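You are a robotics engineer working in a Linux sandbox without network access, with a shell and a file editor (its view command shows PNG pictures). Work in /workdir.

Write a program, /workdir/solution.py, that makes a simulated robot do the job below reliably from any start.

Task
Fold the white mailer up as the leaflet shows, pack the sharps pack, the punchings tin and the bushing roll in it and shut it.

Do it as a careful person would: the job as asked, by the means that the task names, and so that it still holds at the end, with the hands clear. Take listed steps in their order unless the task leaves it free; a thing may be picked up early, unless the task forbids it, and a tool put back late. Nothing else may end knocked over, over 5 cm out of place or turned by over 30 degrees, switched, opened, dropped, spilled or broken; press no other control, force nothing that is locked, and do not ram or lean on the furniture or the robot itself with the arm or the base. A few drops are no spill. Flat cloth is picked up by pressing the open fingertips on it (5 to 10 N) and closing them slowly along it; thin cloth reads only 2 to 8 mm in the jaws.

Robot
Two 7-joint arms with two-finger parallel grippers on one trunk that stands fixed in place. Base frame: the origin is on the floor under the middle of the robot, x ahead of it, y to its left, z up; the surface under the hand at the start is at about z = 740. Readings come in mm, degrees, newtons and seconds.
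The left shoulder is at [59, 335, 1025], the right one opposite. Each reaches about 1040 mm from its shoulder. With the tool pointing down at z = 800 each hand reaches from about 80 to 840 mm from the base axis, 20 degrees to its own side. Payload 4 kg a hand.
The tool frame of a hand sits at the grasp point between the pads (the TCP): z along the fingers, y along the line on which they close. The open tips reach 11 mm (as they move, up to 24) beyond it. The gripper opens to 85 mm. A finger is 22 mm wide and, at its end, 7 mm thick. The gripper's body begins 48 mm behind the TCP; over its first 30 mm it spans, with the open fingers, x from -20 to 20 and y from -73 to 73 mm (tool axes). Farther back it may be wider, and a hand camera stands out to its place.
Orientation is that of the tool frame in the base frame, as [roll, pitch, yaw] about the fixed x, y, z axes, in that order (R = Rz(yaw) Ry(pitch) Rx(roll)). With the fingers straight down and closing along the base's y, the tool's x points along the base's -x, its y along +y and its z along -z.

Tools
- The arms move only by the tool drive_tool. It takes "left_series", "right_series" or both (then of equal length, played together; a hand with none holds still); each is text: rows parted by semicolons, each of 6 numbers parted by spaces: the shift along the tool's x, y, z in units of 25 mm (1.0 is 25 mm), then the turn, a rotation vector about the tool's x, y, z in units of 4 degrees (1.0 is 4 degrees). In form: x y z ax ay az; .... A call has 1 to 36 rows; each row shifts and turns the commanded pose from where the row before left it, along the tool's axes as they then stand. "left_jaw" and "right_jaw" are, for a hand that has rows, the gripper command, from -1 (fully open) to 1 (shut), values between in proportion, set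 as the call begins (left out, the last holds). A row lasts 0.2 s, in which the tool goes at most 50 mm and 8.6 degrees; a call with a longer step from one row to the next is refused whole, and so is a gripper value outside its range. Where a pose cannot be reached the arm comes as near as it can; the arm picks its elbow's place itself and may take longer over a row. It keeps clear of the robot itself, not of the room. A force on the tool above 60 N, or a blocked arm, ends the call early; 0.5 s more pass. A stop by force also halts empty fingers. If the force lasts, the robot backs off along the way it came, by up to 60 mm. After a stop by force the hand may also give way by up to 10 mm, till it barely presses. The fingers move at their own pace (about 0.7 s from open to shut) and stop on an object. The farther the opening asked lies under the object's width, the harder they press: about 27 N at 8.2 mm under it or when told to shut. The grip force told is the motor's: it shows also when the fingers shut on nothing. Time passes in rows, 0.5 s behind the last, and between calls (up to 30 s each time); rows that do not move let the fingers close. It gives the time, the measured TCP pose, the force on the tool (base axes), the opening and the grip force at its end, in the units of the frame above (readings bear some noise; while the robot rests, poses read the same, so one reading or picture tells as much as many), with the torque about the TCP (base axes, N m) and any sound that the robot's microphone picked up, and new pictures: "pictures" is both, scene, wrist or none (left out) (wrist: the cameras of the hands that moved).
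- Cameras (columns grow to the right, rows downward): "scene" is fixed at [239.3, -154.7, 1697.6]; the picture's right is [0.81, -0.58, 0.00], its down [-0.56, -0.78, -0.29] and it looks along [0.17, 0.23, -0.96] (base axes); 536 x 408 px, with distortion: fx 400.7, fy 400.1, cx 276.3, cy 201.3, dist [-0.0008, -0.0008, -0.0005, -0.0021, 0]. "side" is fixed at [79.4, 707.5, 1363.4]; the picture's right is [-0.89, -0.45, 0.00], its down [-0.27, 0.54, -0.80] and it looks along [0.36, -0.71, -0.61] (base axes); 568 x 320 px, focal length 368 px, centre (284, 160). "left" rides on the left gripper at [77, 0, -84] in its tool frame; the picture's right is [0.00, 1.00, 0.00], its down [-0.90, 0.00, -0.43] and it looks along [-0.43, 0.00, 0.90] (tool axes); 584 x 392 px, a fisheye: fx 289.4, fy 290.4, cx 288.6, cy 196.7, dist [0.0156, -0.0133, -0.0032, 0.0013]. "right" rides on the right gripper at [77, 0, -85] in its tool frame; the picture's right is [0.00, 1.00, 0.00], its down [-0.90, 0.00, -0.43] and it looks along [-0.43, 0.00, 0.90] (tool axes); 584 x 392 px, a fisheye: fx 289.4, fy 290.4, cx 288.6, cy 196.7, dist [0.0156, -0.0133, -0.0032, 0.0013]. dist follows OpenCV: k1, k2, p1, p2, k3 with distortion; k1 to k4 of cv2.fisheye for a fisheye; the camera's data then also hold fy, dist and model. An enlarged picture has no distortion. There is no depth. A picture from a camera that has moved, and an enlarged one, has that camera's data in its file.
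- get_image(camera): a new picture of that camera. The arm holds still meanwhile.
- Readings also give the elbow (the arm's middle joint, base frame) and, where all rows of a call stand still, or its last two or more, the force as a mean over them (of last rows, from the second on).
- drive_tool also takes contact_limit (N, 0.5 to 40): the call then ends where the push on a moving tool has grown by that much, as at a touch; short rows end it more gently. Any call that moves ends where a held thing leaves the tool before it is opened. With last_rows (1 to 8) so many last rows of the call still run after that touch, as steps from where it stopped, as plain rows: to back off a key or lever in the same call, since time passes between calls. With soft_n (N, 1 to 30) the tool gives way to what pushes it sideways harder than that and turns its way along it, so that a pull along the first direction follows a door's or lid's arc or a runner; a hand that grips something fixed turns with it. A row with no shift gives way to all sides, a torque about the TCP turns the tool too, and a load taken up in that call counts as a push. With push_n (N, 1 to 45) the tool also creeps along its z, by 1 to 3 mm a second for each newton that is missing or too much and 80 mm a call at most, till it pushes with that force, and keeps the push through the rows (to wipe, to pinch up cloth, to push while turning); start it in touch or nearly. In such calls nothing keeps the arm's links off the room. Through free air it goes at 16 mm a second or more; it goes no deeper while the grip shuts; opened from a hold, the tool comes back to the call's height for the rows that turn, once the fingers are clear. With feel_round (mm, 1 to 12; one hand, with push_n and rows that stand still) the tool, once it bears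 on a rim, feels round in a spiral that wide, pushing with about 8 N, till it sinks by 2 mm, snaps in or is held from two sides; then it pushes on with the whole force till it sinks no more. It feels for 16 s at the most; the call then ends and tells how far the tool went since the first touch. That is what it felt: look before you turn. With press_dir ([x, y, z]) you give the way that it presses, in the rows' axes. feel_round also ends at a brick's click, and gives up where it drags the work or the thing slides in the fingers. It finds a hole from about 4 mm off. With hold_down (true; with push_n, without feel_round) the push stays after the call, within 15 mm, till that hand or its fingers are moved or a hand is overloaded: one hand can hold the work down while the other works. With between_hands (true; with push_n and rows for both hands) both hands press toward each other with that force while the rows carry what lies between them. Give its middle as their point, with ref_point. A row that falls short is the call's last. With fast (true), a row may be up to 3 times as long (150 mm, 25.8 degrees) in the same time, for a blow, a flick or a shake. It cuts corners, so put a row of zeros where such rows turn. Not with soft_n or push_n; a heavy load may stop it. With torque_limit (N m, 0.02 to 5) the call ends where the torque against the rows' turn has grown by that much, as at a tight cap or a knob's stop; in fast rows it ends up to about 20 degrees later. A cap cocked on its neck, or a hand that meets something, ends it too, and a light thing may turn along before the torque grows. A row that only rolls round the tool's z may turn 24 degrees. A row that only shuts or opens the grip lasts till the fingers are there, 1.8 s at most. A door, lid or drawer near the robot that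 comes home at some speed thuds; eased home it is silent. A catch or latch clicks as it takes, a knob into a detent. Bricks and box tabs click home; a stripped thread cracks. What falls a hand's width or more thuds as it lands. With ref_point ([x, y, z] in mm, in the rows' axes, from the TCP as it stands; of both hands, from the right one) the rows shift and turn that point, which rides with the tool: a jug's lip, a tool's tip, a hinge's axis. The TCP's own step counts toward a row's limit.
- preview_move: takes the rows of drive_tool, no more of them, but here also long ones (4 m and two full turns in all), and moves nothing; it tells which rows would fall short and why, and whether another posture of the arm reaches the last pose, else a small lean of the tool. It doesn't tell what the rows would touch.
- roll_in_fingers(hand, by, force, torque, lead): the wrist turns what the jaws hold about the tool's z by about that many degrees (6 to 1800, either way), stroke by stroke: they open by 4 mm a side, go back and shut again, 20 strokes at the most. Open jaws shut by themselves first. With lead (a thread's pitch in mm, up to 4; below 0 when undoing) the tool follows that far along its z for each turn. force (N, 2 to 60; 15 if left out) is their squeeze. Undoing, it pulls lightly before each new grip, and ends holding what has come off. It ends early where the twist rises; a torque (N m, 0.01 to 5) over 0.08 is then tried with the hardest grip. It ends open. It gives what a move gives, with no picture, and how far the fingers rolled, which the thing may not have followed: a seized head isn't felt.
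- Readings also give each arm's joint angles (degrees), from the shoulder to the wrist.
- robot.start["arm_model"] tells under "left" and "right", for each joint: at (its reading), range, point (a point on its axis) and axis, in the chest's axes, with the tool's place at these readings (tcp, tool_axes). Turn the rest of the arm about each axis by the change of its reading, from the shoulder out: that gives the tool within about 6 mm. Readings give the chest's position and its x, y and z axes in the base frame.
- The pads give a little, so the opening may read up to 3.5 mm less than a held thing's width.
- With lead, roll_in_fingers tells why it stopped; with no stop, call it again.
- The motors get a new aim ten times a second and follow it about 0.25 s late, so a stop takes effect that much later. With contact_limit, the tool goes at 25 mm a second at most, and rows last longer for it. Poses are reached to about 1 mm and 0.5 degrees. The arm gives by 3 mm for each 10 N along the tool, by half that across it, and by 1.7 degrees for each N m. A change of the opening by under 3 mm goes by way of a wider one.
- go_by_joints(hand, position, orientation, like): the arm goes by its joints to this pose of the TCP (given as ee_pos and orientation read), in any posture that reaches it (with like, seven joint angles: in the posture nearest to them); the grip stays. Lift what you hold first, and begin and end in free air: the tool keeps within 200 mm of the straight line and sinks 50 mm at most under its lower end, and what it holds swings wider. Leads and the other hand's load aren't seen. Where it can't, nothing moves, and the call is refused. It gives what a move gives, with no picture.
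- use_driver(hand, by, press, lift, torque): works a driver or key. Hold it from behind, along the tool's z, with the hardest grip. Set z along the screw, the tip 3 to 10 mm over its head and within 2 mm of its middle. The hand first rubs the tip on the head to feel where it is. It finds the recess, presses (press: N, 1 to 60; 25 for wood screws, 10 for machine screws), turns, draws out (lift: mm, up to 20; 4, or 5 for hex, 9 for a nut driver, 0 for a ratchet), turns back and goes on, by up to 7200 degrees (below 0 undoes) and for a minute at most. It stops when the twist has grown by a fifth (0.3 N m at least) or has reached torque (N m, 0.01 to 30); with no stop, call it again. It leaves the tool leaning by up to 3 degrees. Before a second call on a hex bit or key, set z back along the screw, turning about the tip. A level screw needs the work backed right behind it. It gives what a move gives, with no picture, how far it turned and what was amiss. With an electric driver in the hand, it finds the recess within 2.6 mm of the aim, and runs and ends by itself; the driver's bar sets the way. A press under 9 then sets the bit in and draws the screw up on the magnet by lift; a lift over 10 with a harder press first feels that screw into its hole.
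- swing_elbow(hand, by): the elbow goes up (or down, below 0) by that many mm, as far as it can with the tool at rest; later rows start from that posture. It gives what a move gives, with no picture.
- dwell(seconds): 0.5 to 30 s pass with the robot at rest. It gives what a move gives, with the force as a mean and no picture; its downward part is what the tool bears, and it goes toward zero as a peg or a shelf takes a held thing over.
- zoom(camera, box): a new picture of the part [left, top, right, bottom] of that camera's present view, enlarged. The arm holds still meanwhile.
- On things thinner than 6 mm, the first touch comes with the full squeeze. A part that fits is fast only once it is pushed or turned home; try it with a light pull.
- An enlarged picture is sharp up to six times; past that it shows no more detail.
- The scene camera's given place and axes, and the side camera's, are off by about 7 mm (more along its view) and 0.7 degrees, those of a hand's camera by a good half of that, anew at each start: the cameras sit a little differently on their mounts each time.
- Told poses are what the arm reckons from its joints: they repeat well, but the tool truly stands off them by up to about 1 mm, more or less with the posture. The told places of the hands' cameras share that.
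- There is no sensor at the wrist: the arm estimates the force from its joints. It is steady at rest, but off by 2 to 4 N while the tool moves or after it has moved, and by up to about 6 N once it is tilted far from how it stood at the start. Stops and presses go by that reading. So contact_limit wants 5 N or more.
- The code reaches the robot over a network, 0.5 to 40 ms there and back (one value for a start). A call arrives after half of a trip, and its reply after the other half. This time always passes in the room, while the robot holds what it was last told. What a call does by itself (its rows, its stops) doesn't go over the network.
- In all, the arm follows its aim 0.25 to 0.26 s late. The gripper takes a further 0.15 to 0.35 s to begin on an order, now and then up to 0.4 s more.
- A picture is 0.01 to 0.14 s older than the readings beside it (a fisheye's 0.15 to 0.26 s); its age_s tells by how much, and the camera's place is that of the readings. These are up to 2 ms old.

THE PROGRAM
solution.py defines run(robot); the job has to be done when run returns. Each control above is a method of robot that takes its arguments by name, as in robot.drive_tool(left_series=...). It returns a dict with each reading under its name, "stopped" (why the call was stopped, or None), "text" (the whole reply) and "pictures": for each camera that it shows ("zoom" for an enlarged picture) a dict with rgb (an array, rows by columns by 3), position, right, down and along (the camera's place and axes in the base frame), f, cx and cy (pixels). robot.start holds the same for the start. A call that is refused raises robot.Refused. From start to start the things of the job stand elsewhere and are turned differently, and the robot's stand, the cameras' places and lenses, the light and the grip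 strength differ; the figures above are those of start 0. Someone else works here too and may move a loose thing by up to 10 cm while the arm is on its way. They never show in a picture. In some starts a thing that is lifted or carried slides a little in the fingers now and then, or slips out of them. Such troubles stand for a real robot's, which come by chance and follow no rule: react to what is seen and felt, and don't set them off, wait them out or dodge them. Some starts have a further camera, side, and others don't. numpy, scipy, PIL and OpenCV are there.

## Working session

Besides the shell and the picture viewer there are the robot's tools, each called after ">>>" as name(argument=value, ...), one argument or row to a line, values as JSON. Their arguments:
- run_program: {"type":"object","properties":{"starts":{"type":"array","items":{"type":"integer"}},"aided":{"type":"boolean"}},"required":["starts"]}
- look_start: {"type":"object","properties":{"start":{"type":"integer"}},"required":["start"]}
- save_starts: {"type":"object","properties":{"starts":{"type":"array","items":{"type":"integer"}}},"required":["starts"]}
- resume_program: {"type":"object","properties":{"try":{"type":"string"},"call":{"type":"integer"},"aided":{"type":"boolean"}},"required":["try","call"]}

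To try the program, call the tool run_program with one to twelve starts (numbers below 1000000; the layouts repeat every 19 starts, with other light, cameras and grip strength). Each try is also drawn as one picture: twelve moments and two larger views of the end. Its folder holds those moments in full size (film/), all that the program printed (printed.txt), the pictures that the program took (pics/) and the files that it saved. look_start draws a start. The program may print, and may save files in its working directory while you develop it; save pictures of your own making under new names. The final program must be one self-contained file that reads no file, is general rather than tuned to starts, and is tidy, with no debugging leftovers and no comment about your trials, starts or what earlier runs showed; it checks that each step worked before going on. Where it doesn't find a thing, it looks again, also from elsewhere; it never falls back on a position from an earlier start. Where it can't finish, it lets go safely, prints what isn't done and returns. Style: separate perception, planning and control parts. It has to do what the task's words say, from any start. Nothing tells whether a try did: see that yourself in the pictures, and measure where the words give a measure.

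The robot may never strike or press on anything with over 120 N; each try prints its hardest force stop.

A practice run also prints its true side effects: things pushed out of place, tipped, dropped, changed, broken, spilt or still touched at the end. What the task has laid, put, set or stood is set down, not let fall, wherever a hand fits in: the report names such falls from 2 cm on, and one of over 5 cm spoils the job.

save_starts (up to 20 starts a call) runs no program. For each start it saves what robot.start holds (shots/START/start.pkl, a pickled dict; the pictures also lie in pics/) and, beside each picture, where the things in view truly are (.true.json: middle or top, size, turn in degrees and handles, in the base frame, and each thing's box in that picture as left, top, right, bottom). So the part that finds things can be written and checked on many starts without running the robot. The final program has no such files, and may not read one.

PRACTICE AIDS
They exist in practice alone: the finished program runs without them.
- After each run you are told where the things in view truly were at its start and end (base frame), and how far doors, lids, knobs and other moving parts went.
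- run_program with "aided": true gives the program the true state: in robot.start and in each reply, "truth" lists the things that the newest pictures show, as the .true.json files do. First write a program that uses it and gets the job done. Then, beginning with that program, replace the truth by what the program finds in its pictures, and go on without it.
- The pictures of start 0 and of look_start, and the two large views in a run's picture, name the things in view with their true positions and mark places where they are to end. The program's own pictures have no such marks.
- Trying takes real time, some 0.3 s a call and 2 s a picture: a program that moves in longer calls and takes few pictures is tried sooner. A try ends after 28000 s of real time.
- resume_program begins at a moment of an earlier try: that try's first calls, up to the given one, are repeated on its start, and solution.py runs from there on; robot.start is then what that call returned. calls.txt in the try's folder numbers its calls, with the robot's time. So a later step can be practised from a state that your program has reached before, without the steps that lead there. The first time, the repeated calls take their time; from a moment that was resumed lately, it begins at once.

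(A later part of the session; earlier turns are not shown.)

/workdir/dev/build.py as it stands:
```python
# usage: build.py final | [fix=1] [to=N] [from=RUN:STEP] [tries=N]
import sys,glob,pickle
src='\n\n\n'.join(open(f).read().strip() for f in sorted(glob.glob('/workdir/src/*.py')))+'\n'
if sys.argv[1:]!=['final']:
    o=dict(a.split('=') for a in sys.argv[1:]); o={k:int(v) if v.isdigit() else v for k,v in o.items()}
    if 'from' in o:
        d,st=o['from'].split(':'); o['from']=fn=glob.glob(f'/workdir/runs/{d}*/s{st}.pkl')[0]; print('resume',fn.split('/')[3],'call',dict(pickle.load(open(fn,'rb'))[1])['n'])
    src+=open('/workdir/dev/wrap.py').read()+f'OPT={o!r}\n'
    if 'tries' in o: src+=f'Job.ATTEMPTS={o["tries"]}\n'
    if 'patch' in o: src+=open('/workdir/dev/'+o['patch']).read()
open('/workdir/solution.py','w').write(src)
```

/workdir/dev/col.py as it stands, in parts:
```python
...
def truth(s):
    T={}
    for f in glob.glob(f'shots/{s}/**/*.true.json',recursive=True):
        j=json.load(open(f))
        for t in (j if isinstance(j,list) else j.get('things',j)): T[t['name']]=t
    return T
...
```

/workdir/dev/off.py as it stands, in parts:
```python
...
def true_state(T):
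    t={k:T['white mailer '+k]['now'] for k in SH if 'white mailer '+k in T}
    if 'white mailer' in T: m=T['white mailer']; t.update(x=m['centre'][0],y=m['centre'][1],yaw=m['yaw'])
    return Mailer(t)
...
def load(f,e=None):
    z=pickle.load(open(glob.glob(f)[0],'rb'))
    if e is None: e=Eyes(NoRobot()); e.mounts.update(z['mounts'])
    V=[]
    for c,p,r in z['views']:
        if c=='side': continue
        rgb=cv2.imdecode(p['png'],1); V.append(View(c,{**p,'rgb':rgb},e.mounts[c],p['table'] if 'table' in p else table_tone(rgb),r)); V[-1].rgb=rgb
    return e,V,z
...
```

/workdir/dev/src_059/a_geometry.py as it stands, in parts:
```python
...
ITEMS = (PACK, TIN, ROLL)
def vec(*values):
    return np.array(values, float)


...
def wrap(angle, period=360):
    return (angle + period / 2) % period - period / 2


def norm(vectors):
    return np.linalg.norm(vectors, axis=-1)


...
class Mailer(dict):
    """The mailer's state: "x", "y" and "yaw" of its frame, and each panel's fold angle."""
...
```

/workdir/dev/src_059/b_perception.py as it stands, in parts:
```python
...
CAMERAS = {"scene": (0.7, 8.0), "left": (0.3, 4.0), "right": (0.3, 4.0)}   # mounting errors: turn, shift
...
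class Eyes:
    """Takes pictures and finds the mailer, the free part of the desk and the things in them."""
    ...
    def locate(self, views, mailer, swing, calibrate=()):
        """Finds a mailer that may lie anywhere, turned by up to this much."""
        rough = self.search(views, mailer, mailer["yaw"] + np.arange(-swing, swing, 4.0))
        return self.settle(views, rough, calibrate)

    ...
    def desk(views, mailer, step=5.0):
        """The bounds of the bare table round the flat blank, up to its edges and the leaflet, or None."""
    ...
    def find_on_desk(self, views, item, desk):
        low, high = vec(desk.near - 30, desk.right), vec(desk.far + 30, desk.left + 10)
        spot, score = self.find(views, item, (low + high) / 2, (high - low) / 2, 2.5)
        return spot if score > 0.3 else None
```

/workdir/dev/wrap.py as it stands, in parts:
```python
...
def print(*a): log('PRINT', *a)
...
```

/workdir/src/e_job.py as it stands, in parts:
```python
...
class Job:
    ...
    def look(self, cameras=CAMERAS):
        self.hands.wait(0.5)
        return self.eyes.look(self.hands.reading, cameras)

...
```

```bash
cd /workdir; cat dev/t5.py; cat dev/off.py | head -30; grep -n -i "trial\|start [0-9]\|run [0-9]\|earlier\|debug\|todo\|truth\|pickle\|imwrite" solution.py; awk 'length>110' solution.py | wc -l; python -m pyflakes solution.py 2>&1 | head -3; nproc; sed -n '/^class Eyes/,$p' src/b_perception.py
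```

```text
exec(open('/workdir/dev/off.py').read()); sys.path.insert(0,'dev'); from col import truth
for s in range(19):
    st=pickle.load(open(f'shots/{s}/start.pkl','rb')); T=truth(s)
    class R:
        start=st
        def get_image(s,camera): return st
    e=Eyes(R()); V=e.look(st); f=e.locate(V,Mailer(x=500),180,CAMERAS); d=e.desk(V,f.mailer); t=true_state(T)
    print(s,'%.2f'%f.support,f.count,vec(*[f.mailer[k]-t[k] for k in ('x','y','yaw')]),vec(*d))
print([k for k in T if 'mailer' not in k])
import glob,pickle,sys,time
exec('\n'.join(open(f).read() for f in sorted(glob.glob('/workdir/src/*.py'))))
np.set_printoptions(precision=1,suppress=True,linewidth=200)
SH = {'x':'x','y':'y','yaw':'yaw','front wall':'F','back wall':'B','lid':'lid','tuck flap':'tuck','left front ear':'LFe','left back ear':'LBe','right front ear':'RFe','right back ear':'RBe',
 'left outer wall':'Lo','left wall top':'Lt','left inner wall':'Li','right outer wall':'Ro','right wall top':'Rt','right inner wall':'Ri','left lid wing':'Lw','right lid wing':'Rw'}
def true_state(T):
    t={k:T['white mailer '+k]['now'] for k in SH if 'white mailer '+k in T}
    if 'white mailer' in T: m=T['white mailer']; t.update(x=m['centre'][0],y=m['centre'][1],yaw=m['yaw'])
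    return Mailer(t)
class NoRobot: start={'pictures':{c:{'rgb':np.zeros((2,2,3))} for c in CAMERAS}}
def load(f,e=None):
    z=pickle.load(open(glob.glob(f)[0],'rb'))
    if e is None: e=Eyes(NoRobot()); e.mounts.update(z['mounts'])
    V=[]
    for c,p,r in z['views']:
        if c=='side': continue
        rgb=cv2.imdecode(p['png'],1); V.append(View(c,{**p,'rgb':rgb},e.mounts[c],p['table'] if 'table' in p else table_tone(rgb),r)); V[-1].rgb=rgb
    return e,V,z
def draw(v,m,k=2,crop=True):
    im=cv2.resize(v.rgb,None,fx=k,fy=k,interpolation=cv2.INTER_CUBIC)[...,::-1].copy(); ed=expected_edges(v,m)
    if not len(ed.point): return im
    c=edge_contrast(v,ed,vec(-1,-.5,0,.5,1))[0].max(1); P=(v.project(ed.point)+.5)*k-.5
    for p,q in zip(P,c): cv2.circle(im,tuple(np.int32(p*16)),20,(0,160,0) if q>.13 else (0,0,255),-1,cv2.LINE_AA,4)
    return im
exec(open('/workdir/dev/fine.py').read())
0
python3.13: No module named pyflakes
2
class Eyes:
    """Takes pictures and finds the mailer, the free part of the desk and the things in them."""

    def __init__(self, robot):
        self.robot = robot
        self.mounts = {camera: np.zeros(6) for camera in CAMERAS}
        self.tables = {camera: table_tone(robot.start["pictures"][camera]["rgb"]) for camera in CAMERAS}

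    def look(self, reading, cameras=CAMERAS):
        return [View(camera, self.robot.get_image(camera=camera)["pictures"][camera],
                     self.mounts[camera], self.tables[camera], reading) for camera in cameras]

    def fit(self, views, mailer, freedom, reaches=(6, 4, 2.5, 2), calibrate=()):
        """Fits the mailer's edges to the views. `freedom` gives the entries of its state that may
        change, each with its likely error. So may the mounts of the cameras to `calibrate`."""
        keys = list(freedom)
        cameras = sorted({view.camera for view in views} & set(calibrate))
        sigma = np.concatenate([list(freedom.values())]
                               + [np.repeat(CAMERAS[camera], 3) for camera in cameras])
        prior = np.concatenate([[mailer[key] for key in keys], np.zeros(6 * len(cameras))])
        values = first = np.concatenate([prior[:len(keys)]] + [self.mounts[camera] for camera in cameras])

        def adopt(guess):
            for camera, mount in zip(cameras, guess[len(keys):].reshape(-1, 6)):
                self.mounts[camera][:] = mount
            return mailer.but(dict(zip(keys, guess)))

        def misses(guess, matches):
            rotations, shifts = (np.array(part) for part in zip(*adopt(guess).placements().values()))
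            return np.concatenate([
                dot(view.project(np.einsum("nij,nj->ni", rotations[e.panel], e.local)
                                 + shifts[e.panel]) - found, gauge)
                for view, e, found, gauge, _ in matches])

        for reach in reaches:
            matches = [match for view in views for match in self.match(view, adopt(values), reach)]
            if not matches:
                return Fit(mailer, 0.0, 0)
            clear = np.concatenate([match[-1] for match in matches])
            miss = misses(values, matches)
            slopes = np.column_stack([(misses(values + 0.01 * nudge, matches) - miss) / 0.01
                                      for nudge in np.eye(len(values))])
            change = np.zeros(len(values))
            for _ in range(5):
                weight = 0.3 * clear / (1 + ((miss + slopes @ change) / (0.7 * reach)) ** 2) ** 2
                change = np.linalg.solve((slopes.T * weight) @ slopes + np.diag(sigma ** -2.0),
                                         (prior - values) / sigma ** 2 - (slopes.T * weight) @ miss)
            values = values + change
        agree = (np.abs(misses(values, matches)) < 1.5) & (clear > 0.5)
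        fit = Fit(adopt(values), float(agree.mean()), int(agree.sum()))
        if not fit.sound:
            adopt(first)
        return fit

    @staticmethod
    def match(view, mailer, reach):
        """Pairs each expected edge with the clearest one within reach in the picture."""
        edges = expected_edges(view, mailer)
        if len(edges.point):
            offsets = np.arange(-reach, reach + 0.1, 0.2)
            contrast, line, step = edge_contrast(view, edges, offsets)
            rows = np.arange(len(line))
            best = np.argmax(contrast * (1 - 0.4 * (offsets / reach) ** 2), axis=1)
            gauge = unit(step) / np.hypot(0.5, 0.5 * norm(step))[:, None]
            yield view, edges, line[rows, best], gauge, ramp(contrast[rows, best], 0.06, 0.2)

    @staticmethod
    def likeliest(views, mailer, options):
        """The mailer with that one of these sets of fold angles at which its edges show best."""
        moved = []
        for name, panel in PANELS.items():
            if name in options[0] or panel.parent in moved:
                moved.append(name)
        scores = np.zeros(len(options))
        for i, option in enumerate(options):
            for view in views:
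                edges = expected_edges(view, mailer.but(option), moved)
                if len(edges.point):
                    contrast = edge_contrast(view, edges, np.linspace(-1.5, 1.5, 7))[0].max(axis=1)
                    scores[i] += np.sum(ramp(contrast, 0.05, 0.35) - 0.25)
        return mailer.but(options[np.argmax(scores)])

    def follow(self, views, mailer, loose, options=()):
        """Fits a mailer that has moved little. `loose` are the panels that may have swung a bit;
        `options` are the sets of fold angles in which the last step may have left it."""
        freedom = {"x": 5, "y": 5, "yaw": 2, **dict.fromkeys(loose, 5)}
        fit = self.fit(views, mailer, freedom)
        if options:
            rival = self.fit(views, self.likeliest(views, fit.mailer, options), freedom)
            if rival.merit > fit.merit + 10:
                return rival
        return fit

    def locate(self, views, mailer, swing, calibrate=()):
        """Finds a mailer that may lie anywhere, turned by up to this much."""
        rough = self.search(views, mailer, mailer["yaw"] + np.arange(-swing, swing, 4.0))
        return self.settle(views, rough, calibrate)

    def settle(self, views, rough, calibrate):
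        return self.fit(views, rough, {"x": 20, "y": 20, "yaw": 5}, (16, 12, 8, 5, 3, 2, 2), calibrate)

    @staticmethod
    def search(views, mailer, yaws, step=6.0):
        """The rough place of the mailer, folded as it is, from its white shape on the table."""
        cells, patch = grid(*WORKSPACE, step), 60
        evidence = []
        for view in views:
            colours = view.colours(cells)
            evidence.append(colours["pale"] - colours["table"])
        best = -np.inf, mailer
        for yaw in yaws:
            guess, score = mailer.but({"yaw": yaw}), 0
            for view, image in zip(views, evidence):
                centre, shape = view.placement()[0], np.zeros((2 * patch + 1,) * 2, np.uint8)
                for outline in guess.outlines():
                    stretch = (centre[2] - TABLE_Z) / np.maximum(centre[2] - outline[:, 2:], 10)
                    shadow = (centre + (outline - centre) * stretch - guess.origin)[:, :2]
                    cv2.fillConvexPoly(shape, np.int32(np.round(shadow / step + patch)), 1)
                ring = cv2.dilate(shape, np.ones((9, 9), np.uint8)) - shape
                score = score + correlate(image, shape / max(shape.sum(), 1) - ring / max(ring.sum(), 1))
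            x, y = cells[np.unravel_index(np.argmax(score), score.shape)]
            if score.max() > best[0]:
                best = score.max(), guess.but({"x": x, "y": y})
        return best[1]

    @staticmethod
    def desk(views, mailer, step=5.0):
        """The bounds of the bare table round the flat blank, up to its edges and the leaflet, or None."""
        cells = grid(*WORKSPACE, step)
        colours = [view.colours(cells) for view in views]
        bare = sum(c["table"] for c in colours) > 0.45 * np.maximum(sum(c["seen"] for c in colours), 1)
        blank = np.any([depth_in(outline[:, :2], cells) > -15 for outline in mailer.outlines()], axis=0)
        labels = ndimage.label(ndimage.binary_opening(bare | blank, iterations=2))[0]
        free = ndimage.binary_fill_holes(labels == np.bincount(labels[blank]).argmax())
        x, y = np.where(free[..., None], cells, np.nan).transpose(2, 0, 1)
        rows, columns = free.sum(axis=1) * step > 250, free.sum(axis=0) * step > 350
        if not rows.any() or not columns.any():
            return None
        far = np.percentile(np.nanmax(x[rows], axis=1), 35)
        right = np.percentile(np.nanmin(y[:, columns], axis=0), 75)
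        beside_leaflet = (np.abs(x - far - 50) < 10) & (y < mailer["y"])
        return Desk(near=np.percentile(np.nanmin(x[rows], axis=1), 60), far=far, right=right,
                    left=np.percentile(np.nanmax(y[:, columns], axis=0), 50),
                    leaflet_end=np.max(y[beside_leaflet], initial=right))

    @staticmethod
    def find(views, item, centre, span, step, floor=0.0):
        """The spot within the span round the centre where the item lies flat, and how sure that is."""
        cells = grid(*zip(centre - span, centre + span), step)
        half = step * np.ceil((item.length / 2 + 22) / step)
        patch = grid((-half, half + step / 2), (-half, half + step / 2), step)
        labelled = item is not ROLL
        colours = [view.colours(cells, floor + item.height * (0.9 if labelled else 0.6)) for view in views]
        seen = np.maximum(sum(c["seen"] for c in colours), 1)
        own, pale, table = (sum(c[name] for c in colours) / seen for name in (item.colour, "pale", "table"))
        best = None, 0.0
        for yaw in np.arange(0, 180, 2 * step) if item.length > item.width else [0.0]:
            distance = item_distance(item, Spot(np.zeros(2), yaw), patch)
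            mean = partial(band_mean, distance, step)
            face = mean(np.maximum(0.5 * own, pale) if labelled else own, -99, -5)
            rim = np.maximum(mean(own, -3.5, 0), 0.4 * mean(table, 7, 14) ** 8) ** 0.5
            score = face * rim * (1 - mean(table, -99, 0)) * (1 - mean(own, 4 * labelled, 14)) ** 2
            if score.max() > best[1]:
                best = Spot(cells[np.unravel_index(np.argmax(score), score.shape)], yaw), float(score.max())
        return best

    def find_near(self, views, item, xy, within=25.0):
        spot, score = self.find(views, item, xy, vec(1, 1) * (item.length / 2 + within + 20), 1.0)
        return spot if score > 0.25 and norm(spot.xy - xy) < within else None

    def find_on_desk(self, views, item, desk):
        low, high = vec(desk.near - 30, desk.right), vec(desk.far + 30, desk.left + 10)
        spot, score = self.find(views, item, (low + high) / 2, (high - low) / 2, 2.5)
        return spot if score > 0.3 else None
```

View /workdir/runs/059_start208/film.png

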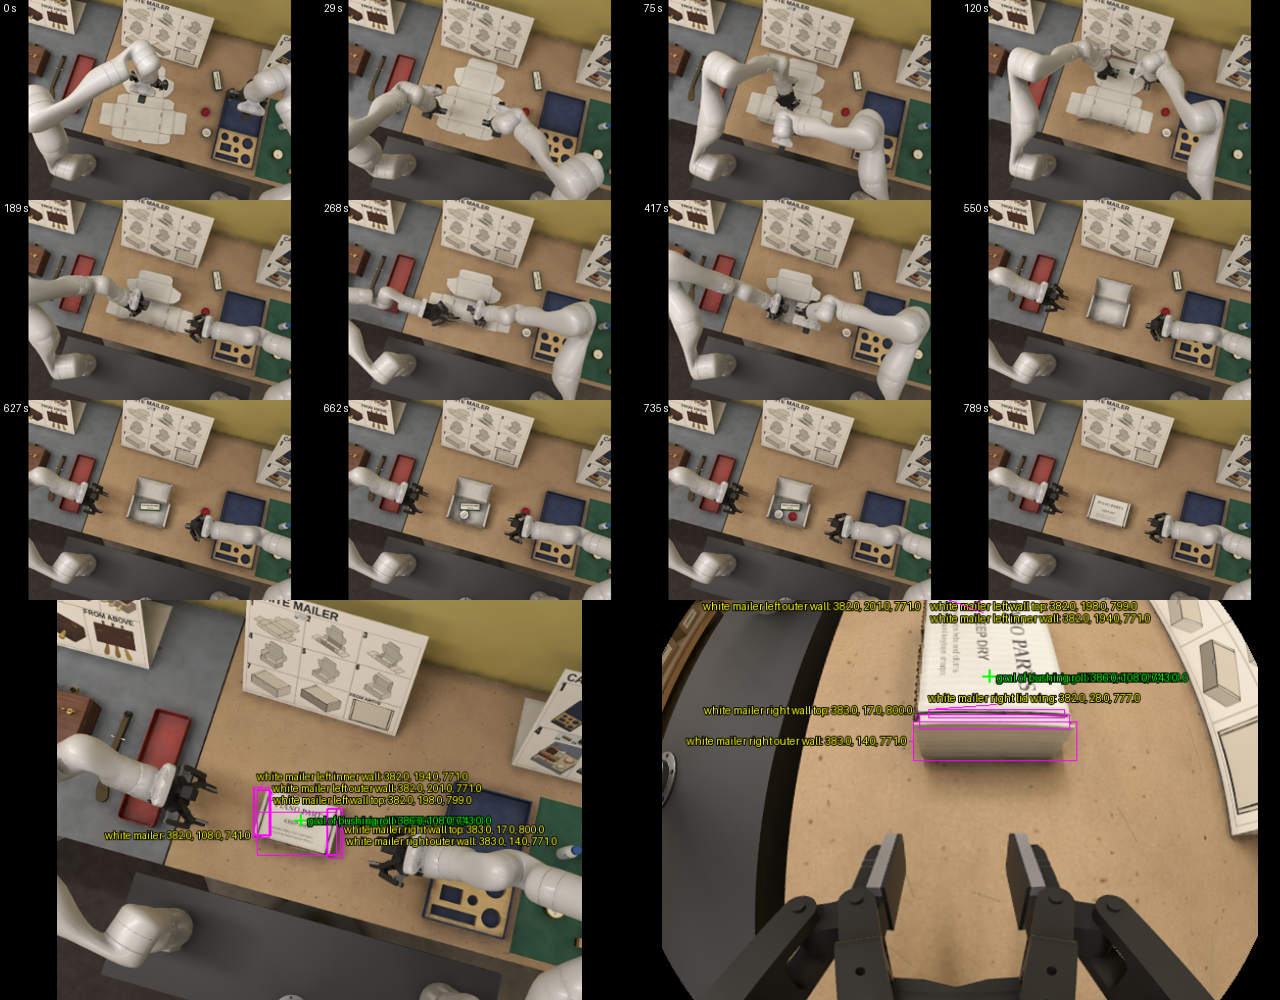

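```bash
cd /workdir && cat > dev/t6.py <<'EOF'
exec(open('/workdir/dev/off.py').read()); sys.path.insert(0,'dev'); from col import truth
for s in range(1900,1920):
    st=pickle.load(open(f'shots/{s}/start.pkl','rb')); T=truth(s)
    class R:
        start=st
        def get_image(s,camera): return st
    e=Eyes(R()); V=e.look(st); f=e.locate(V,Mailer(x=500),180,CAMERAS); d=e.desk(V,f.mailer); t=true_state(T)
    o=[]
    for i in ITEMS:
        p=e.find_on_desk(V,i,d); o.append(None if not p else round(norm(p.xy-T[i.name]['centre'][:2])) if i.name in T else '?')
    print(s,'%.2f'%f.support,f.count,vec(*[wrap(f.mailer[k]-t[k]) for k in ('x','y','yaw')]),vec(*d),o,flush=True)
EOF
timeout 500 python dev/t6.py 2>&1 | tail -22
```

```text
1900 0.98 627 [-1.58 -0.62  0.16] [ 245.  720. -190.  450. -130.] [8, 5, 1]
1901 0.98 721 [ 0.78 -2.8  -0.17] [ 300.  765. -190.  445.  -30.] [5, 4, 3]
1902 0.96 678 [-3.22 -0.32 -0.26] [ 245.  710. -240.  400.  -70.] [5, 8, 3]
1903 0.98 598 [ 1.49 -1.23 -0.53] [ 200.  680. -240.  400. -135.] [1, 5, 2]
1904 0.95 569 [ 0.47 -2.73  0.39] [ 200.  675. -140.  495.  -45.] [2, 4, 2]
1905 0.86 732 [-0.54 -3.08 -0.35] [ 321.  785. -240.  395.  -95.] [5, 3, 1]
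1906 0.97 662 [ 2.76 -2.59 -0.16] [ 300.  775. -340.  295. -195.] [2, 4, 3]
1907 0.97 617 [-0.46 -1.37  0.27] [ 250.  715. -240.  400.  -60.] [4, 6, 1]
1908 0.97 706 [ 0.55 -2.55 -0.15] [ 245.  715. -290.  345. -105.] [4, 4, 2]
1909 0.90 663 [-0.55 -0.29 -0.05] [ 245.  730. -190.  450.  -45.] [4, 4, 4]
1910 0.94 749 [ 0.2  -0.08 -0.05] [ 300.  775. -290.  350. -195.] [3, 1, 2]
1911 0.94 699 [ 0.74 -3.09  0.34] [ 250.    721.25 -240.    395.    -60.  ] [1, 4, 1]
1912 0.97 623 [-0.48 -4.99  0.2 ] [ 200.  680. -295.  345. -140.] [3, 2, 4]
1913 0.98 665 [ 3.11 -1.96 -0.22] [ 250.  735. -245.  395.  -90.] [2, 2, 2]
1914 0.85 625 [ 3.22 -2.79  0.44] [ 250.  675. -240.  395. -125.] [5, 5, 4]
1915 0.92 821 [-2.91 -1.35 -0.64] [ 245.  725. -290.  350. -155.] [7, 3, 4]
1916 0.98 655 [0.77 2.2  0.13] [ 300.  770. -335.  300. -215.] [4, 9, 5]
1917 0.93 754 [-3.75  1.62 -0.09] [ 290.  765. -240.  400.  -75.] [9, 8, 3]
1918 0.93 611 [-2.45 -2.66 -0.05] [ 200.  680. -240.  400.  -75.] [3, 3, 1]
1919 0.98 634 [-0.42 -1.37  0.26] [ 245.  725. -190.  450. -120.] [2, 5, 1]
```

```bash
cd /workdir && python dev/build.py final && cp solution.py dev/solution_063.py && cp -r src dev/src_063 && grep -n "while \|STOPS" solution.py && tail -12 solution.py
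```

```text
668:    The hand of that side works while the other holds the mailer down."""
1188:    STOPS = 20                                        # that are got over, before it counts as trouble
1237:        while any(paths.values()):
1246:            require(self.stops <= self.STOPS, f"an arm keeps stopping ({stop})")
1388:        while self.failures < self.ATTEMPTS and slips < self.SLIPS:
        self.track()
        require(self.plan().lid_tilt > 86, "it did not stay down")


def run(robot):
    job = Job(robot)
    steps = job.steps()
    for index, (what, step) in enumerate(steps):
        if not job.attempt(what, step):
            print("Not done:", "; ".join(what for what, _ in steps[index:]))
            return
    print("The mailer is folded, packed and shut.")
```

>>> run_program(
  starts=[380,381,383,384,385,387,389,392,393,394,395,398],
)

```text
start 380: the program ran to its end; ended at 797 s after 547 calls; force stops 0; side effects: none; picture: runs/063_start380/film.png
truly, at the start (base frame, mm): white mailer middle [350.0, 153.0, 741.0], turned -103.0 degrees; sharps pack middle [571.0, -113.0, 748.0], turned -138.0 degrees; white mailer inside top [354.0, 152.0, 743.0], turned -103.0 degrees; punchings tin middle [428.0, -92.0, 749.0], turned -154.0 degrees; bushing roll middle [351.0, -126.0, 748.0], turned -115.0 degrees; white mailer left back ear middle [460.0, 247.0, 741.0], turned to 0.0 degrees (shut 90.0, open 0.0); white mailer left wall top middle [384.0, 304.0, 741.0], turned to 0.0 degrees (shut 90.0, open 0.0); white mailer left outer wall middle [377.0, 273.0, 741.0], turned to -0.0 degrees (shut 90.0, open 0.0); white mailer left lid wing middle [544.0, 215.0, 741.0], turned to 0.0 degrees (shut 90.0, open 0.0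); white mailer left inner wall middle [391.0, 335.0, 741.0], turned to 0.0 degrees (shut 90.0, open 0.0); white mailer back wall middle [436.0, 134.0, 741.0], turned to -0.0 degrees (shut 90.0, open 0.0); white mailer lid middle [520.0, 115.0, 741.0], turned to -0.0 degrees (shut 90.0, open 0.0); care kit case middle [467.0, -295.0, 754.0], turned -90.0 degrees; white mailer left front ear middle [291.0, 286.0, 741.0], turned to -0.0 degrees (shut 90.0, open 0.0); white mailer right inner wall middle [309.0, -29.0, 741.0], turned to 0.0 degrees (shut 90.0, open 0.0); white mailer tuck flap middle [601.0, 96.0, 741.0], turned to -0.0 degrees (shut 90.0, open 0.0)
truly, at the end (base frame, mm): white mailer middle [401.0, 174.0, 741.0], turned -90.0 degrees; sharps pack middle [432.0, 173.0, 751.0], turned -90.0 degrees; white mailer inside top [405.0, 174.0, 743.0], turned -90.0 degrees; punchings tin middle [384.0, 221.0, 752.0], turned -153.0 degrees; bushing roll middle [384.0, 151.0, 751.0], turned -116.0 degrees; white mailer right wall top middle [400.0, 84.0, 799.0], turned to 91.7 degrees (shut 90.0, open 0.0); white mailer left wall top middle [402.0, 265.0, 799.0], turned to 92.8 degrees (shut 90.0, open 0.0); white mailer right front ear middle [366.0, 85.0, 771.0], turned to 89.5 degrees (shut 90.0, open 0.0); white mailer right outer wall middle [400.0, 81.0, 771.0], turned to 89.5 degrees (shut 90.0, open 0.0); white mailer left front ear middle [367.0, 265.0, 771.0], turned to 89.7 degrees (shut 90.0, open 0.0); white mailer left outer wall middle [402.0, 268.0, 771.0], turned to 89.5 degrees (shut 90.0, open 0.0); white mailer right inner wall middle [400.0, 88.0, 771.0], turned to 87.6 degrees (shut 90.0, open 0.0); white mailer right lid wing middle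 [400.0, 94.0, 777.0], turned to 94.3 degrees (shut 90.0, open 0.0); white mailer left inner wall middle [402.0, 261.0, 771.0], turned to 86.5 degrees (shut 90.0, open 0.0); white mailer left lid wing middle [401.0, 255.0, 777.0], turned to 94.2 degrees (shut 90.0, open 0.0); white mailer right back ear middle [433.0, 84.0, 769.0], turned to 89.5 degrees (shut 90.0, open 0.0)
truly, parts that move: white mailer left back ear turns from 90 (shut) to 0 (open) degrees: 0 at the start, -38.6 to 156.2 on the way, 89.5 at the end; white mailer left wall top turns from 90 (shut) to 0 (open) degrees: 0 at the start, -1 to 99.6 on the way, 92.8 at the end; white mailer left outer wall turns from 90 (shut) to 0 (open) degrees: -0 at the start, -0 to 90.5 on the way, 89.5 at the end; white mailer left lid wing turns from 90 (shut) to 0 (open) degrees: 0 at the start, 0 to 161.8 on the way, 94.2 at the end; white mailer left inner wall turns from 90 (shut) to 0 (open) degrees: 0 at the start, 0 to 109.9 on the way, 86.5 at the end; white mailer back wall turns from 90 (shut) to 0 (open) degrees: -0 at the start, -0 to 158.4 on the way, 91.3 at the end; white mailer lid turns from 90 (shut) to 0 (open) degrees: -0 at the start, -65.7 to 90.2 on the way, 90.2 at the end; white mailer left front ear turns from 90 (shut) to 0 (open) degrees: -0 at the start, -29.1 to 158.1 on the way, 89.7 at the end
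The mailer is folded, packed and shut.

start 381: the program ran to its end; ended at 852 s after 579 calls; force stops 0; side effects: none; picture: runs/063_start381/film.png
truly, at the start (base frame, mm): white mailer middle [436.0, 151.0, 741.0], turned -84.0 degrees; sharps pack middle [722.0, -103.0, 748.0], turned 150.0 degrees; white mailer inside top [440.0, 151.0, 743.0], turned -84.0 degrees; punchings tin middle [446.0, -136.0, 749.0], turned -146.0 degrees; bushing roll middle [598.0, -12.0, 748.0], turned -139.0 degrees; white mailer front wall middle [348.0, 141.0, 741.0], turned to 0.0 degrees (shut 90.0, open 0.0); white mailer back wall middle [523.0, 160.0, 741.0], turned to -0.0 degrees (shut 90.0, open 0.0); white mailer left outer wall middle [422.0, 273.0, 741.0], turned to -0.0 degrees (shut 90.0, open 0.0); white mailer right inner wall middle [456.0, -35.0, 741.0], turned to 0.0 degrees (shut 90.0, open 0.0); white mailer left front ear middle [337.0, 257.0, 741.0], turned to -0.0 degrees (shut 90.0, open 0.0); white mailer left back ear middle [509.0, 275.0, 741.0], turned to 0.0 degrees (shut 90.0, open 0.0); white mailer right outer wall middle [449.0, 29.0, 741.0], turned to -0.0 degrees (shut 90.0, open 0.0); white mailer left wall top middle [419.0, 305.0, 741.0], turned to 0.0 degrees (shut 90.0, open 0.0); white mailer right wall top middle [452.0, -3.0, 741.0], turned to 0.0 degrees (shut 90.0, open 0.0); white mailer right front ear middle [362.0, 26.0, 741.0], turned to -0.0 degrees (shut 90.0, open 0.0); care kit case middle [517.0, -295.0, 754.0], turned -90.0 degrees
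truly, at the end (base frame, mm): white mailer middle [421.0, 177.0, 741.0], turned -89.0 degrees; sharps pack middle [453.0, 177.0, 751.0], turned 91.0 degrees; white mailer inside top [425.0, 177.0, 743.0], turned -89.0 degrees; punchings tin middle [404.0, 224.0, 752.0], turned -107.0 degrees; bushing roll middle [405.0, 154.0, 751.0], turned -138.0 degrees; white mailer right wall top middle [422.0, 87.0, 800.0], turned to 88.4 degrees (shut 90.0, open 0.0); white mailer left wall top middle [420.0, 267.0, 799.0], turned to 92.8 degrees (shut 90.0, open 0.0); white mailer right front ear middle [389.0, 87.0, 770.0], turned to 89.5 degrees (shut 90.0, open 0.0); white mailer right outer wall middle [422.0, 84.0, 771.0], turned to 89.5 degrees (shut 90.0, open 0.0); white mailer left outer wall middle [420.0, 271.0, 771.0], turned to 89.5 degrees (shut 90.0, open 0.0); white mailer left front ear middle [387.0, 267.0, 770.0], turned to 89.5 degrees (shut 90.0, open 0.0); white mailer right inner wall middle [422.0, 91.0, 771.0], turned to 90.9 degrees (shut 90.0, open 0.0); white mailer right lid wing middle [423.0, 97.0, 776.0], turned to 93.7 degrees (shut 90.0, open 0.0); white mailer left inner wall middle [420.0, 263.0, 771.0], turned to 86.5 degrees (shut 90.0, open 0.0); white mailer left lid wing middle [422.0, 258.0, 776.0], turned to 92.5 degrees (shut 90.0, open 0.0); white mailer right back ear middle [455.0, 87.0, 769.0], turned to 89.5 degrees (shut 90.0, open 0.0)
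truly, parts that move: white mailer front wall turns from 90 (shut) to 0 (open) degrees: 0 at the start, 0 to 151.5 on the way, 89.3 at the end; white mailer back wall turns from 90 (shut) to 0 (open) degrees: -0 at the start, -0 to 156.3 on the way, 89.6 at the end; white mailer left outer wall turns from 90 (shut) to 0 (open) degrees: -0 at the start, -0 to 90.5 on the way, 89.5 at the end; white mailer right inner wall turns from 90 (shut) to 0 (open) degrees: 0 at the start, 0 to 109.6 on the way, 90.9 at the end; white mailer left front ear turns from 90 (shut) to 0 (open) degrees: -0 at the start, -46.8 to 156.3 on the way, 89.5 at the end; white mailer left back ear turns from 90 (shut) to 0 (open) degrees: 0 at the start, -33.9 to 156 on the way, 89.5 at the end; white mailer right outer wall turns from 90 (shut) to 0 (open) degrees: -0 at the start, -0 to 90.5 on the way, 89.5 at the end; white mailer left wall top turns from 90 (shut) to 0 (open) degrees: 0 at the start, -1.2 to 99.5 on the way, 92.8 at the end
The mailer is folded, packed and shut.

start 383: the program ran to its end; ended at 806 s after 554 calls; force stops 0; side effects: none; picture: runs/063_start383/film.png
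truly, at the start (base frame, mm): white mailer middle [359.0, 158.0, 741.0], turned -96.0 degrees; sharps pack middle [562.0, -73.0, 748.0], turned -122.0 degrees; white mailer inside top [363.0, 158.0, 743.0], turned -96.0 degrees; punchings tin middle [422.0, -135.0, 749.0], turned 168.0 degrees; bushing roll middle [316.0, -161.0, 748.0], turned -175.0 degrees; white mailer left back ear middle [458.0, 264.0, 741.0], turned to 0.0 degrees (shut 90.0, open 0.0); white mailer left lid wing middle [545.0, 241.0, 741.0], turned to 0.0 degrees (shut 90.0, open 0.0); white mailer back wall middle [446.0, 149.0, 741.0], turned to -0.0 degrees (shut 90.0, open 0.0); white mailer lid middle [532.0, 139.0, 741.0], turned to -0.0 degrees (shut 90.0, open 0.0); white mailer left outer wall middle [372.0, 280.0, 741.0], turned to -0.0 degrees (shut 90.0, open 0.0); white mailer left wall top middle [376.0, 312.0, 741.0], turned to 0.0 degrees (shut 90.0, open 0.0); white mailer left inner wall middle [380.0, 344.0, 741.0], turned to 0.0 degrees (shut 90.0, open 0.0); white mailer tuck flap middle [614.0, 129.0, 741.0], turned to -0.0 degrees (shut 90.0, open 0.0); white mailer left front ear middle [285.0, 283.0, 741.0], turned to -0.0 degrees (shut 90.0, open 0.0); white mailer right lid wing middle [522.0, 36.0, 741.0], turned to 0.0 degrees (shut 90.0, open 0.0); white mailer right back ear middle [432.0, 33.0, 741.0], turned to 0.0 degrees (shut 90.0, open 0.0)
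truly, at the end (base frame, mm): white mailer middle [379.0, 152.0, 741.0], turned -90.0 degrees; sharps pack middle [409.0, 152.0, 751.0], turned -89.0 degrees; white mailer inside top [383.0, 152.0, 743.0], turned -90.0 degrees; punchings tin middle [364.0, 200.0, 752.0], turned 171.0 degrees; bushing roll middle [363.0, 130.0, 751.0], turned -173.0 degrees; white mailer right wall top middle [379.0, 62.0, 799.0], turned to 92.0 degrees (shut 90.0, open 0.0); white mailer left wall top middle [379.0, 243.0, 799.0], turned to 91.7 degrees (shut 90.0, open 0.0); white mailer right front ear middle [345.0, 62.0, 771.0], turned to 89.5 degrees (shut 90.0, open 0.0); white mailer right outer wall middle [379.0, 59.0, 771.0], turned to 89.5 degrees (shut 90.0, open 0.0); white mailer left front ear middle [345.0, 242.0, 771.0], turned to 89.5 degrees (shut 90.0, open 0.0); white mailer left outer wall middle [379.0, 246.0, 771.0], turned to 89.5 degrees (shut 90.0, open 0.0); white mailer right inner wall middle [379.0, 66.0, 771.0], turned to 87.3 degrees (shut 90.0, open 0.0); white mailer right lid wing middle [380.0, 72.0, 777.0], turned to 94.5 degrees (shut 90.0, open 0.0); white mailer left inner wall middle [379.0, 239.0, 771.0], turned to 87.6 degrees (shut 90.0, open 0.0); white mailer left lid wing middle [380.0, 232.0, 777.0], turned to 96.0 degrees (shut 90.0, open 0.0); white mailer right back ear middle [412.0, 62.0, 769.0], turned to 89.5 degrees (shut 90.0, open 0.0)
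truly, parts that move: white mailer left back ear turns from 90 (shut) to 0 (open) degrees: 0 at the start, -35.8 to 155.5 on the way, 89.5 at the end; white mailer left lid wing turns from 90 (shut) to 0 (open) degrees: 0 at the start, 0 to 165.1 on the way, 96 at the end; white mailer back wall turns from 90 (shut) to 0 (open) degrees: -0 at the start, -0 to 157.3 on the way, 89.9 at the end; white mailer lid turns from 90 (shut) to 0 (open) degrees: -0 at the start, -64.1 to 90.8 on the way, 90.8 at the end; white mailer left outer wall turns from 90 (shut) to 0 (open) degrees: -0 at the start, -0 to 90.4 on the way, 89.5 at the end; white mailer left wall top turns from 90 (shut) to 0 (open) degrees: 0 at the start, -0.7 to 99.3 on the way, 91.7 at the end; white mailer left inner wall turns from 90 (shut) to 0 (open) degrees: 0 at the start, 0 to 110.3 on the way, 87.6 at the end; white mailer tuck flap turns from 90 (shut) to 0 (open) degrees: -0 at the start, -0 to 103.7 on the way, 88.4 at the end
The mailer is folded, packed and shut.

start 384: the program ran to its end; ended at 892 s after 601 calls; force stops 1, the hardest at 60 N; side effects: none; picture: runs/063_start384/film.png
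truly, at the start (base frame, mm): white mailer middle [319.0, 162.0, 741.0], turned -64.0 degrees; sharps pack middle [500.0, -91.0, 748.0], turned -3.0 degrees; white mailer inside top [323.0, 164.0, 743.0], turned -64.0 degrees; punchings tin middle [576.0, 47.0, 749.0], turned -41.0 degrees; bushing roll middle [611.0, -81.0, 748.0], turned -70.0 degrees; small cleaner bottle middle [487.0, -450.0, 786.0], turned -90.0 degrees; care kit case middle [417.0, -245.0, 754.0], turned -90.0 degrees; polish bottle middle [497.0, -540.0, 791.0], turned -90.0 degrees; white mailer lid middle [476.0, 239.0, 741.0], turned to -0.0 degrees (shut 90.0, open 0.0); white mailer left lid wing middle [431.0, 333.0, 741.0], turned to 0.0 degrees (shut 90.0, open 0.0); humidity gauge middle [347.0, -450.0, 755.0], turned -90.0 degrees; white mailer tuck flap middle [550.0, 276.0, 741.0], turned to -0.0 degrees (shut 90.0, open 0.0); oil bottle middle [392.0, -535.0, 780.0], turned -90.0 degrees; white mailer back wall middle [398.0, 201.0, 741.0], turned to -0.0 degrees (shut 90.0, open 0.0); white mailer left back ear middle [346.0, 305.0, 741.0], turned to 0.0 degrees (shut 90.0, open 0.0); white mailer right lid wing middle [523.0, 147.0, 741.0], turned to 0.0 degrees (shut 90.0, open 0.0)
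truly, at the end (base frame, mm): white mailer middle [382.0, 138.0, 741.0], turned -88.0 degrees; sharps pack middle [413.0, 139.0, 751.0], turned 92.0 degrees; white mailer inside top [386.0, 139.0, 743.0], turned -88.0 degrees; punchings tin middle [363.0, 186.0, 752.0], turned -57.0 degrees; bushing roll middle [367.0, 115.0, 751.0], turned -48.0 degrees; white mailer right wall top middle [385.0, 48.0, 799.0], turned to 90.6 degrees (shut 90.0, open 0.0); white mailer left wall top middle [379.0, 229.0, 799.0], turned to 93.1 degrees (shut 90.0, open 0.0); white mailer right front ear middle [352.0, 47.0, 770.0], turned to 89.5 degrees (shut 90.0, open 0.0); white mailer right outer wall middle [385.0, 45.0, 771.0], turned to 89.5 degrees (shut 90.0, open 0.0); white mailer left outer wall middle [379.0, 232.0, 771.0], turned to 89.5 degrees (shut 90.0, open 0.0); white mailer left front ear middle [346.0, 227.0, 770.0], turned to 89.7 degrees (shut 90.0, open 0.0); white mailer right inner wall middle [385.0, 52.0, 771.0], turned to 88.7 degrees (shut 90.0, open 0.0); white mailer right lid wing middle [386.0, 58.0, 777.0], turned to 92.8 degrees (shut 90.0, open 0.0); white mailer left inner wall middle [379.0, 225.0, 771.0], turned to 86.2 degrees (shut 90.0, open 0.0); white mailer left lid wing middle [380.0, 219.0, 777.0], turned to 92.9 degrees (shut 90.0, open 0.0); white mailer left back ear middle [412.0, 230.0, 769.0], turned to 89.5 degrees (shut 90.0, open 0.0)
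truly, parts that move: white mailer lid turns from 90 (shut) to 0 (open) degrees: -0 at the start, -64.8 to 91.6 on the way, 91.6 at the end; white mailer left lid wing turns from 90 (shut) to 0 (open) degrees: 0 at the start, 0 to 160 on the way, 92.9 at the end; white mailer tuck flap turns from 90 (shut) to 0 (open) degrees: -0 at the start, -0 to 105.7 on the way, 87.8 at the end; white mailer back wall turns from 90 (shut) to 0 (open) degrees: -0 at the start, -0 to 157.9 on the way, 89.9 at the end; white mailer left back ear turns from 90 (shut) to 0 (open) degrees: 0 at the start, -37.5 to 157.2 on the way, 89.5 at the end; white mailer right lid wing turns from 90 (shut) to 0 (open) degrees: 0 at the start, 0 to 159.6 on the way, 92.8 at the end; white mailer left outer wall turns from 90 (shut) to 0 (open) degrees: -0 at the start, -0 to 90.6 on the way, 89.5 at the end; white mailer right inner wall turns from 90 (shut) to 0 (open) degrees: 0 at the start, 0 to 110.1 on the way, 88.7 at the end
Could not fold in the left front ear: an arm met something (stopped in row 4 (right hand): the force on the tool passed its limit at 60 N (the readings are from after the stop); the commanded pose is now the measured one)
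Could not shut the lid: it did not stay down
The mailer is folded, packed and shut.

start 385: the program ran to its end; ended at 926 s after 635 calls; force stops 0; side effects: none; picture: runs/063_start385/film.png
truly, at the start (base frame, mm): white mailer middle [504.0, 157.0, 741.0], turned -55.0 degrees; sharps pack middle [691.0, -172.0, 748.0], turned -70.0 degrees; white mailer inside top [508.0, 159.0, 743.0], turned -55.0 degrees; punchings tin middle [474.0, -175.0, 749.0], turned -29.0 degrees; bushing roll middle [379.0, -196.0, 748.0], turned 123.0 degrees; care kit case middle [517.0, -345.0, 754.0], turned -90.0 degrees; white mailer back wall middle [577.0, 207.0, 741.0], turned to -0.0 degrees (shut 90.0, open 0.0); white mailer left outer wall middle [434.0, 257.0, 741.0], turned to -0.0 degrees (shut 90.0, open 0.0); white mailer front wall middle [432.0, 107.0, 741.0], turned to 0.0 degrees (shut 90.0, open 0.0); white mailer left back ear middle [509.0, 301.0, 741.0], turned to 0.0 degrees (shut 90.0, open 0.0); white mailer left wall top middle [416.0, 284.0, 741.0], turned to 0.0 degrees (shut 90.0, open 0.0); white mailer right outer wall middle [574.0, 56.0, 741.0], turned to -0.0 degrees (shut 90.0, open 0.0); white mailer left front ear middle [367.0, 202.0, 741.0], turned to -0.0 degrees (shut 90.0, open 0.0); white mailer right back ear middle [642.0, 111.0, 741.0], turned to 0.0 degrees (shut 90.0, open 0.0); white mailer lid middle [648.0, 256.0, 741.0], turned to -0.0 degrees (shut 90.0, open 0.0); small cleaner bottle middle [587.0, -550.0, 786.0], turned -90.0 degrees
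truly, at the end (base frame, mm): white mailer middle [426.0, 110.0, 741.0], turned -88.0 degrees; sharps pack middle [459.0, 109.0, 751.0], turned -88.0 degrees; white mailer inside top [430.0, 111.0, 743.0], turned -88.0 degrees; punchings tin middle [409.0, 160.0, 752.0], turned -13.0 degrees; bushing roll middle [412.0, 88.0, 751.0], turned -174.0 degrees; white mailer right wall top middle [429.0, 20.0, 799.0], turned to 92.9 degrees (shut 90.0, open 0.0); white mailer left wall top middle [424.0, 201.0, 799.0], turned to 92.4 degrees (shut 90.0, open 0.0); white mailer right front ear middle [395.0, 19.0, 770.0], turned to 89.5 degrees (shut 90.0, open 0.0); white mailer right outer wall middle [429.0, 17.0, 771.0], turned to 89.5 degrees (shut 90.0, open 0.0); white mailer left outer wall middle [424.0, 204.0, 771.0], turned to 89.5 degrees (shut 90.0, open 0.0); white mailer left front ear middle [390.0, 200.0, 770.0], turned to 89.5 degrees (shut 90.0, open 0.0); white mailer right inner wall middle [429.0, 24.0, 771.0], turned to 86.4 degrees (shut 90.0, open 0.0); white mailer right lid wing middle [429.0, 30.0, 777.0], turned to 93.5 degrees (shut 90.0, open 0.0); white mailer left inner wall middle [424.0, 197.0, 771.0], turned to 86.9 degrees (shut 90.0, open 0.0); white mailer left lid wing middle [424.0, 191.0, 777.0], turned to 93.6 degrees (shut 90.0, open 0.0); white mailer right back ear middle [461.0, 21.0, 769.0], turned to 89.5 degrees (shut 90.0, open 0.0)
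truly, parts that move: white mailer back wall turns from 90 (shut) to 0 (open) degrees: -0 at the start, -0 to 158.5 on the way, 90.4 at the end; white mailer left outer wall turns from 90 (shut) to 0 (open) degrees: -0 at the start, -0 to 90.5 on the way, 89.5 at the end; white mailer front wall turns from 90 (shut) to 0 (open) degrees: 0 at the start, 0 to 150.6 on the way, 88.1 at the end; white mailer left back ear turns from 90 (shut) to 0 (open) degrees: 0 at the start, -38.6 to 154.6 on the way, 89.5 at the end; white mailer left wall top turns from 90 (shut) to 0 (open) degrees: 0 at the start, -1 to 99.7 on the way, 92.4 at the end; white mailer right outer wall turns from 90 (shut) to 0 (open) degrees: -0 at the start, -0 to 90.5 on the way, 89.5 at the end; white mailer left front ear turns from 90 (shut) to 0 (open) degrees: -0 at the start, -43.4 to 157.8 on the way, 89.5 at the end; white mailer right back ear turns from 90 (shut) to 0 (open) degrees: 0 at the start, -70.2 to 157.7 on the way, 89.5 at the end
Could not roll and lock the right side: it sprang open
The mailer is folded, packed and shut.

start 387: the program ran to its end; ended at 822 s after 566 calls; force stops 0; side effects: none; picture: runs/063_start387/film.png
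truly, at the start (base frame, mm): white mailer middle [369.0, 135.0, 741.0], turned -77.0 degrees; sharps pack middle [586.0, -89.0, 748.0], turned -29.0 degrees; white mailer inside top [373.0, 136.0, 743.0], turned -77.0 degrees; punchings tin middle [427.0, -193.0, 749.0], turned -104.0 degrees; bushing roll middle [313.0, -104.0, 748.0], turned -114.0 degrees; care kit case middle [467.0, -345.0, 754.0], turned -90.0 degrees; white mailer left lid wing middle [516.0, 277.0, 741.0], turned to 0.0 degrees (shut 90.0, open 0.0); white mailer left back ear middle [426.0, 268.0, 741.0], turned to 0.0 degrees (shut 90.0, open 0.0); white mailer lid middle [538.0, 176.0, 741.0], turned to -0.0 degrees (shut 90.0, open 0.0); white mailer back wall middle [455.0, 156.0, 741.0], turned to -0.0 degrees (shut 90.0, open 0.0); white mailer right inner wall middle [412.0, -46.0, 741.0], turned to 0.0 degrees (shut 90.0, open 0.0); white mailer left outer wall middle [340.0, 255.0, 741.0], turned to -0.0 degrees (shut 90.0, open 0.0); white mailer left wall top middle [333.0, 286.0, 741.0], turned to 0.0 degrees (shut 90.0, open 0.0); white mailer left inner wall middle [326.0, 317.0, 741.0], turned to 0.0 degrees (shut 90.0, open 0.0); white mailer right wall top middle [405.0, -15.0, 741.0], turned to 0.0 degrees (shut 90.0, open 0.0); white mailer tuck flap middle [619.0, 195.0, 741.0], turned to -0.0 degrees (shut 90.0, open 0.0)
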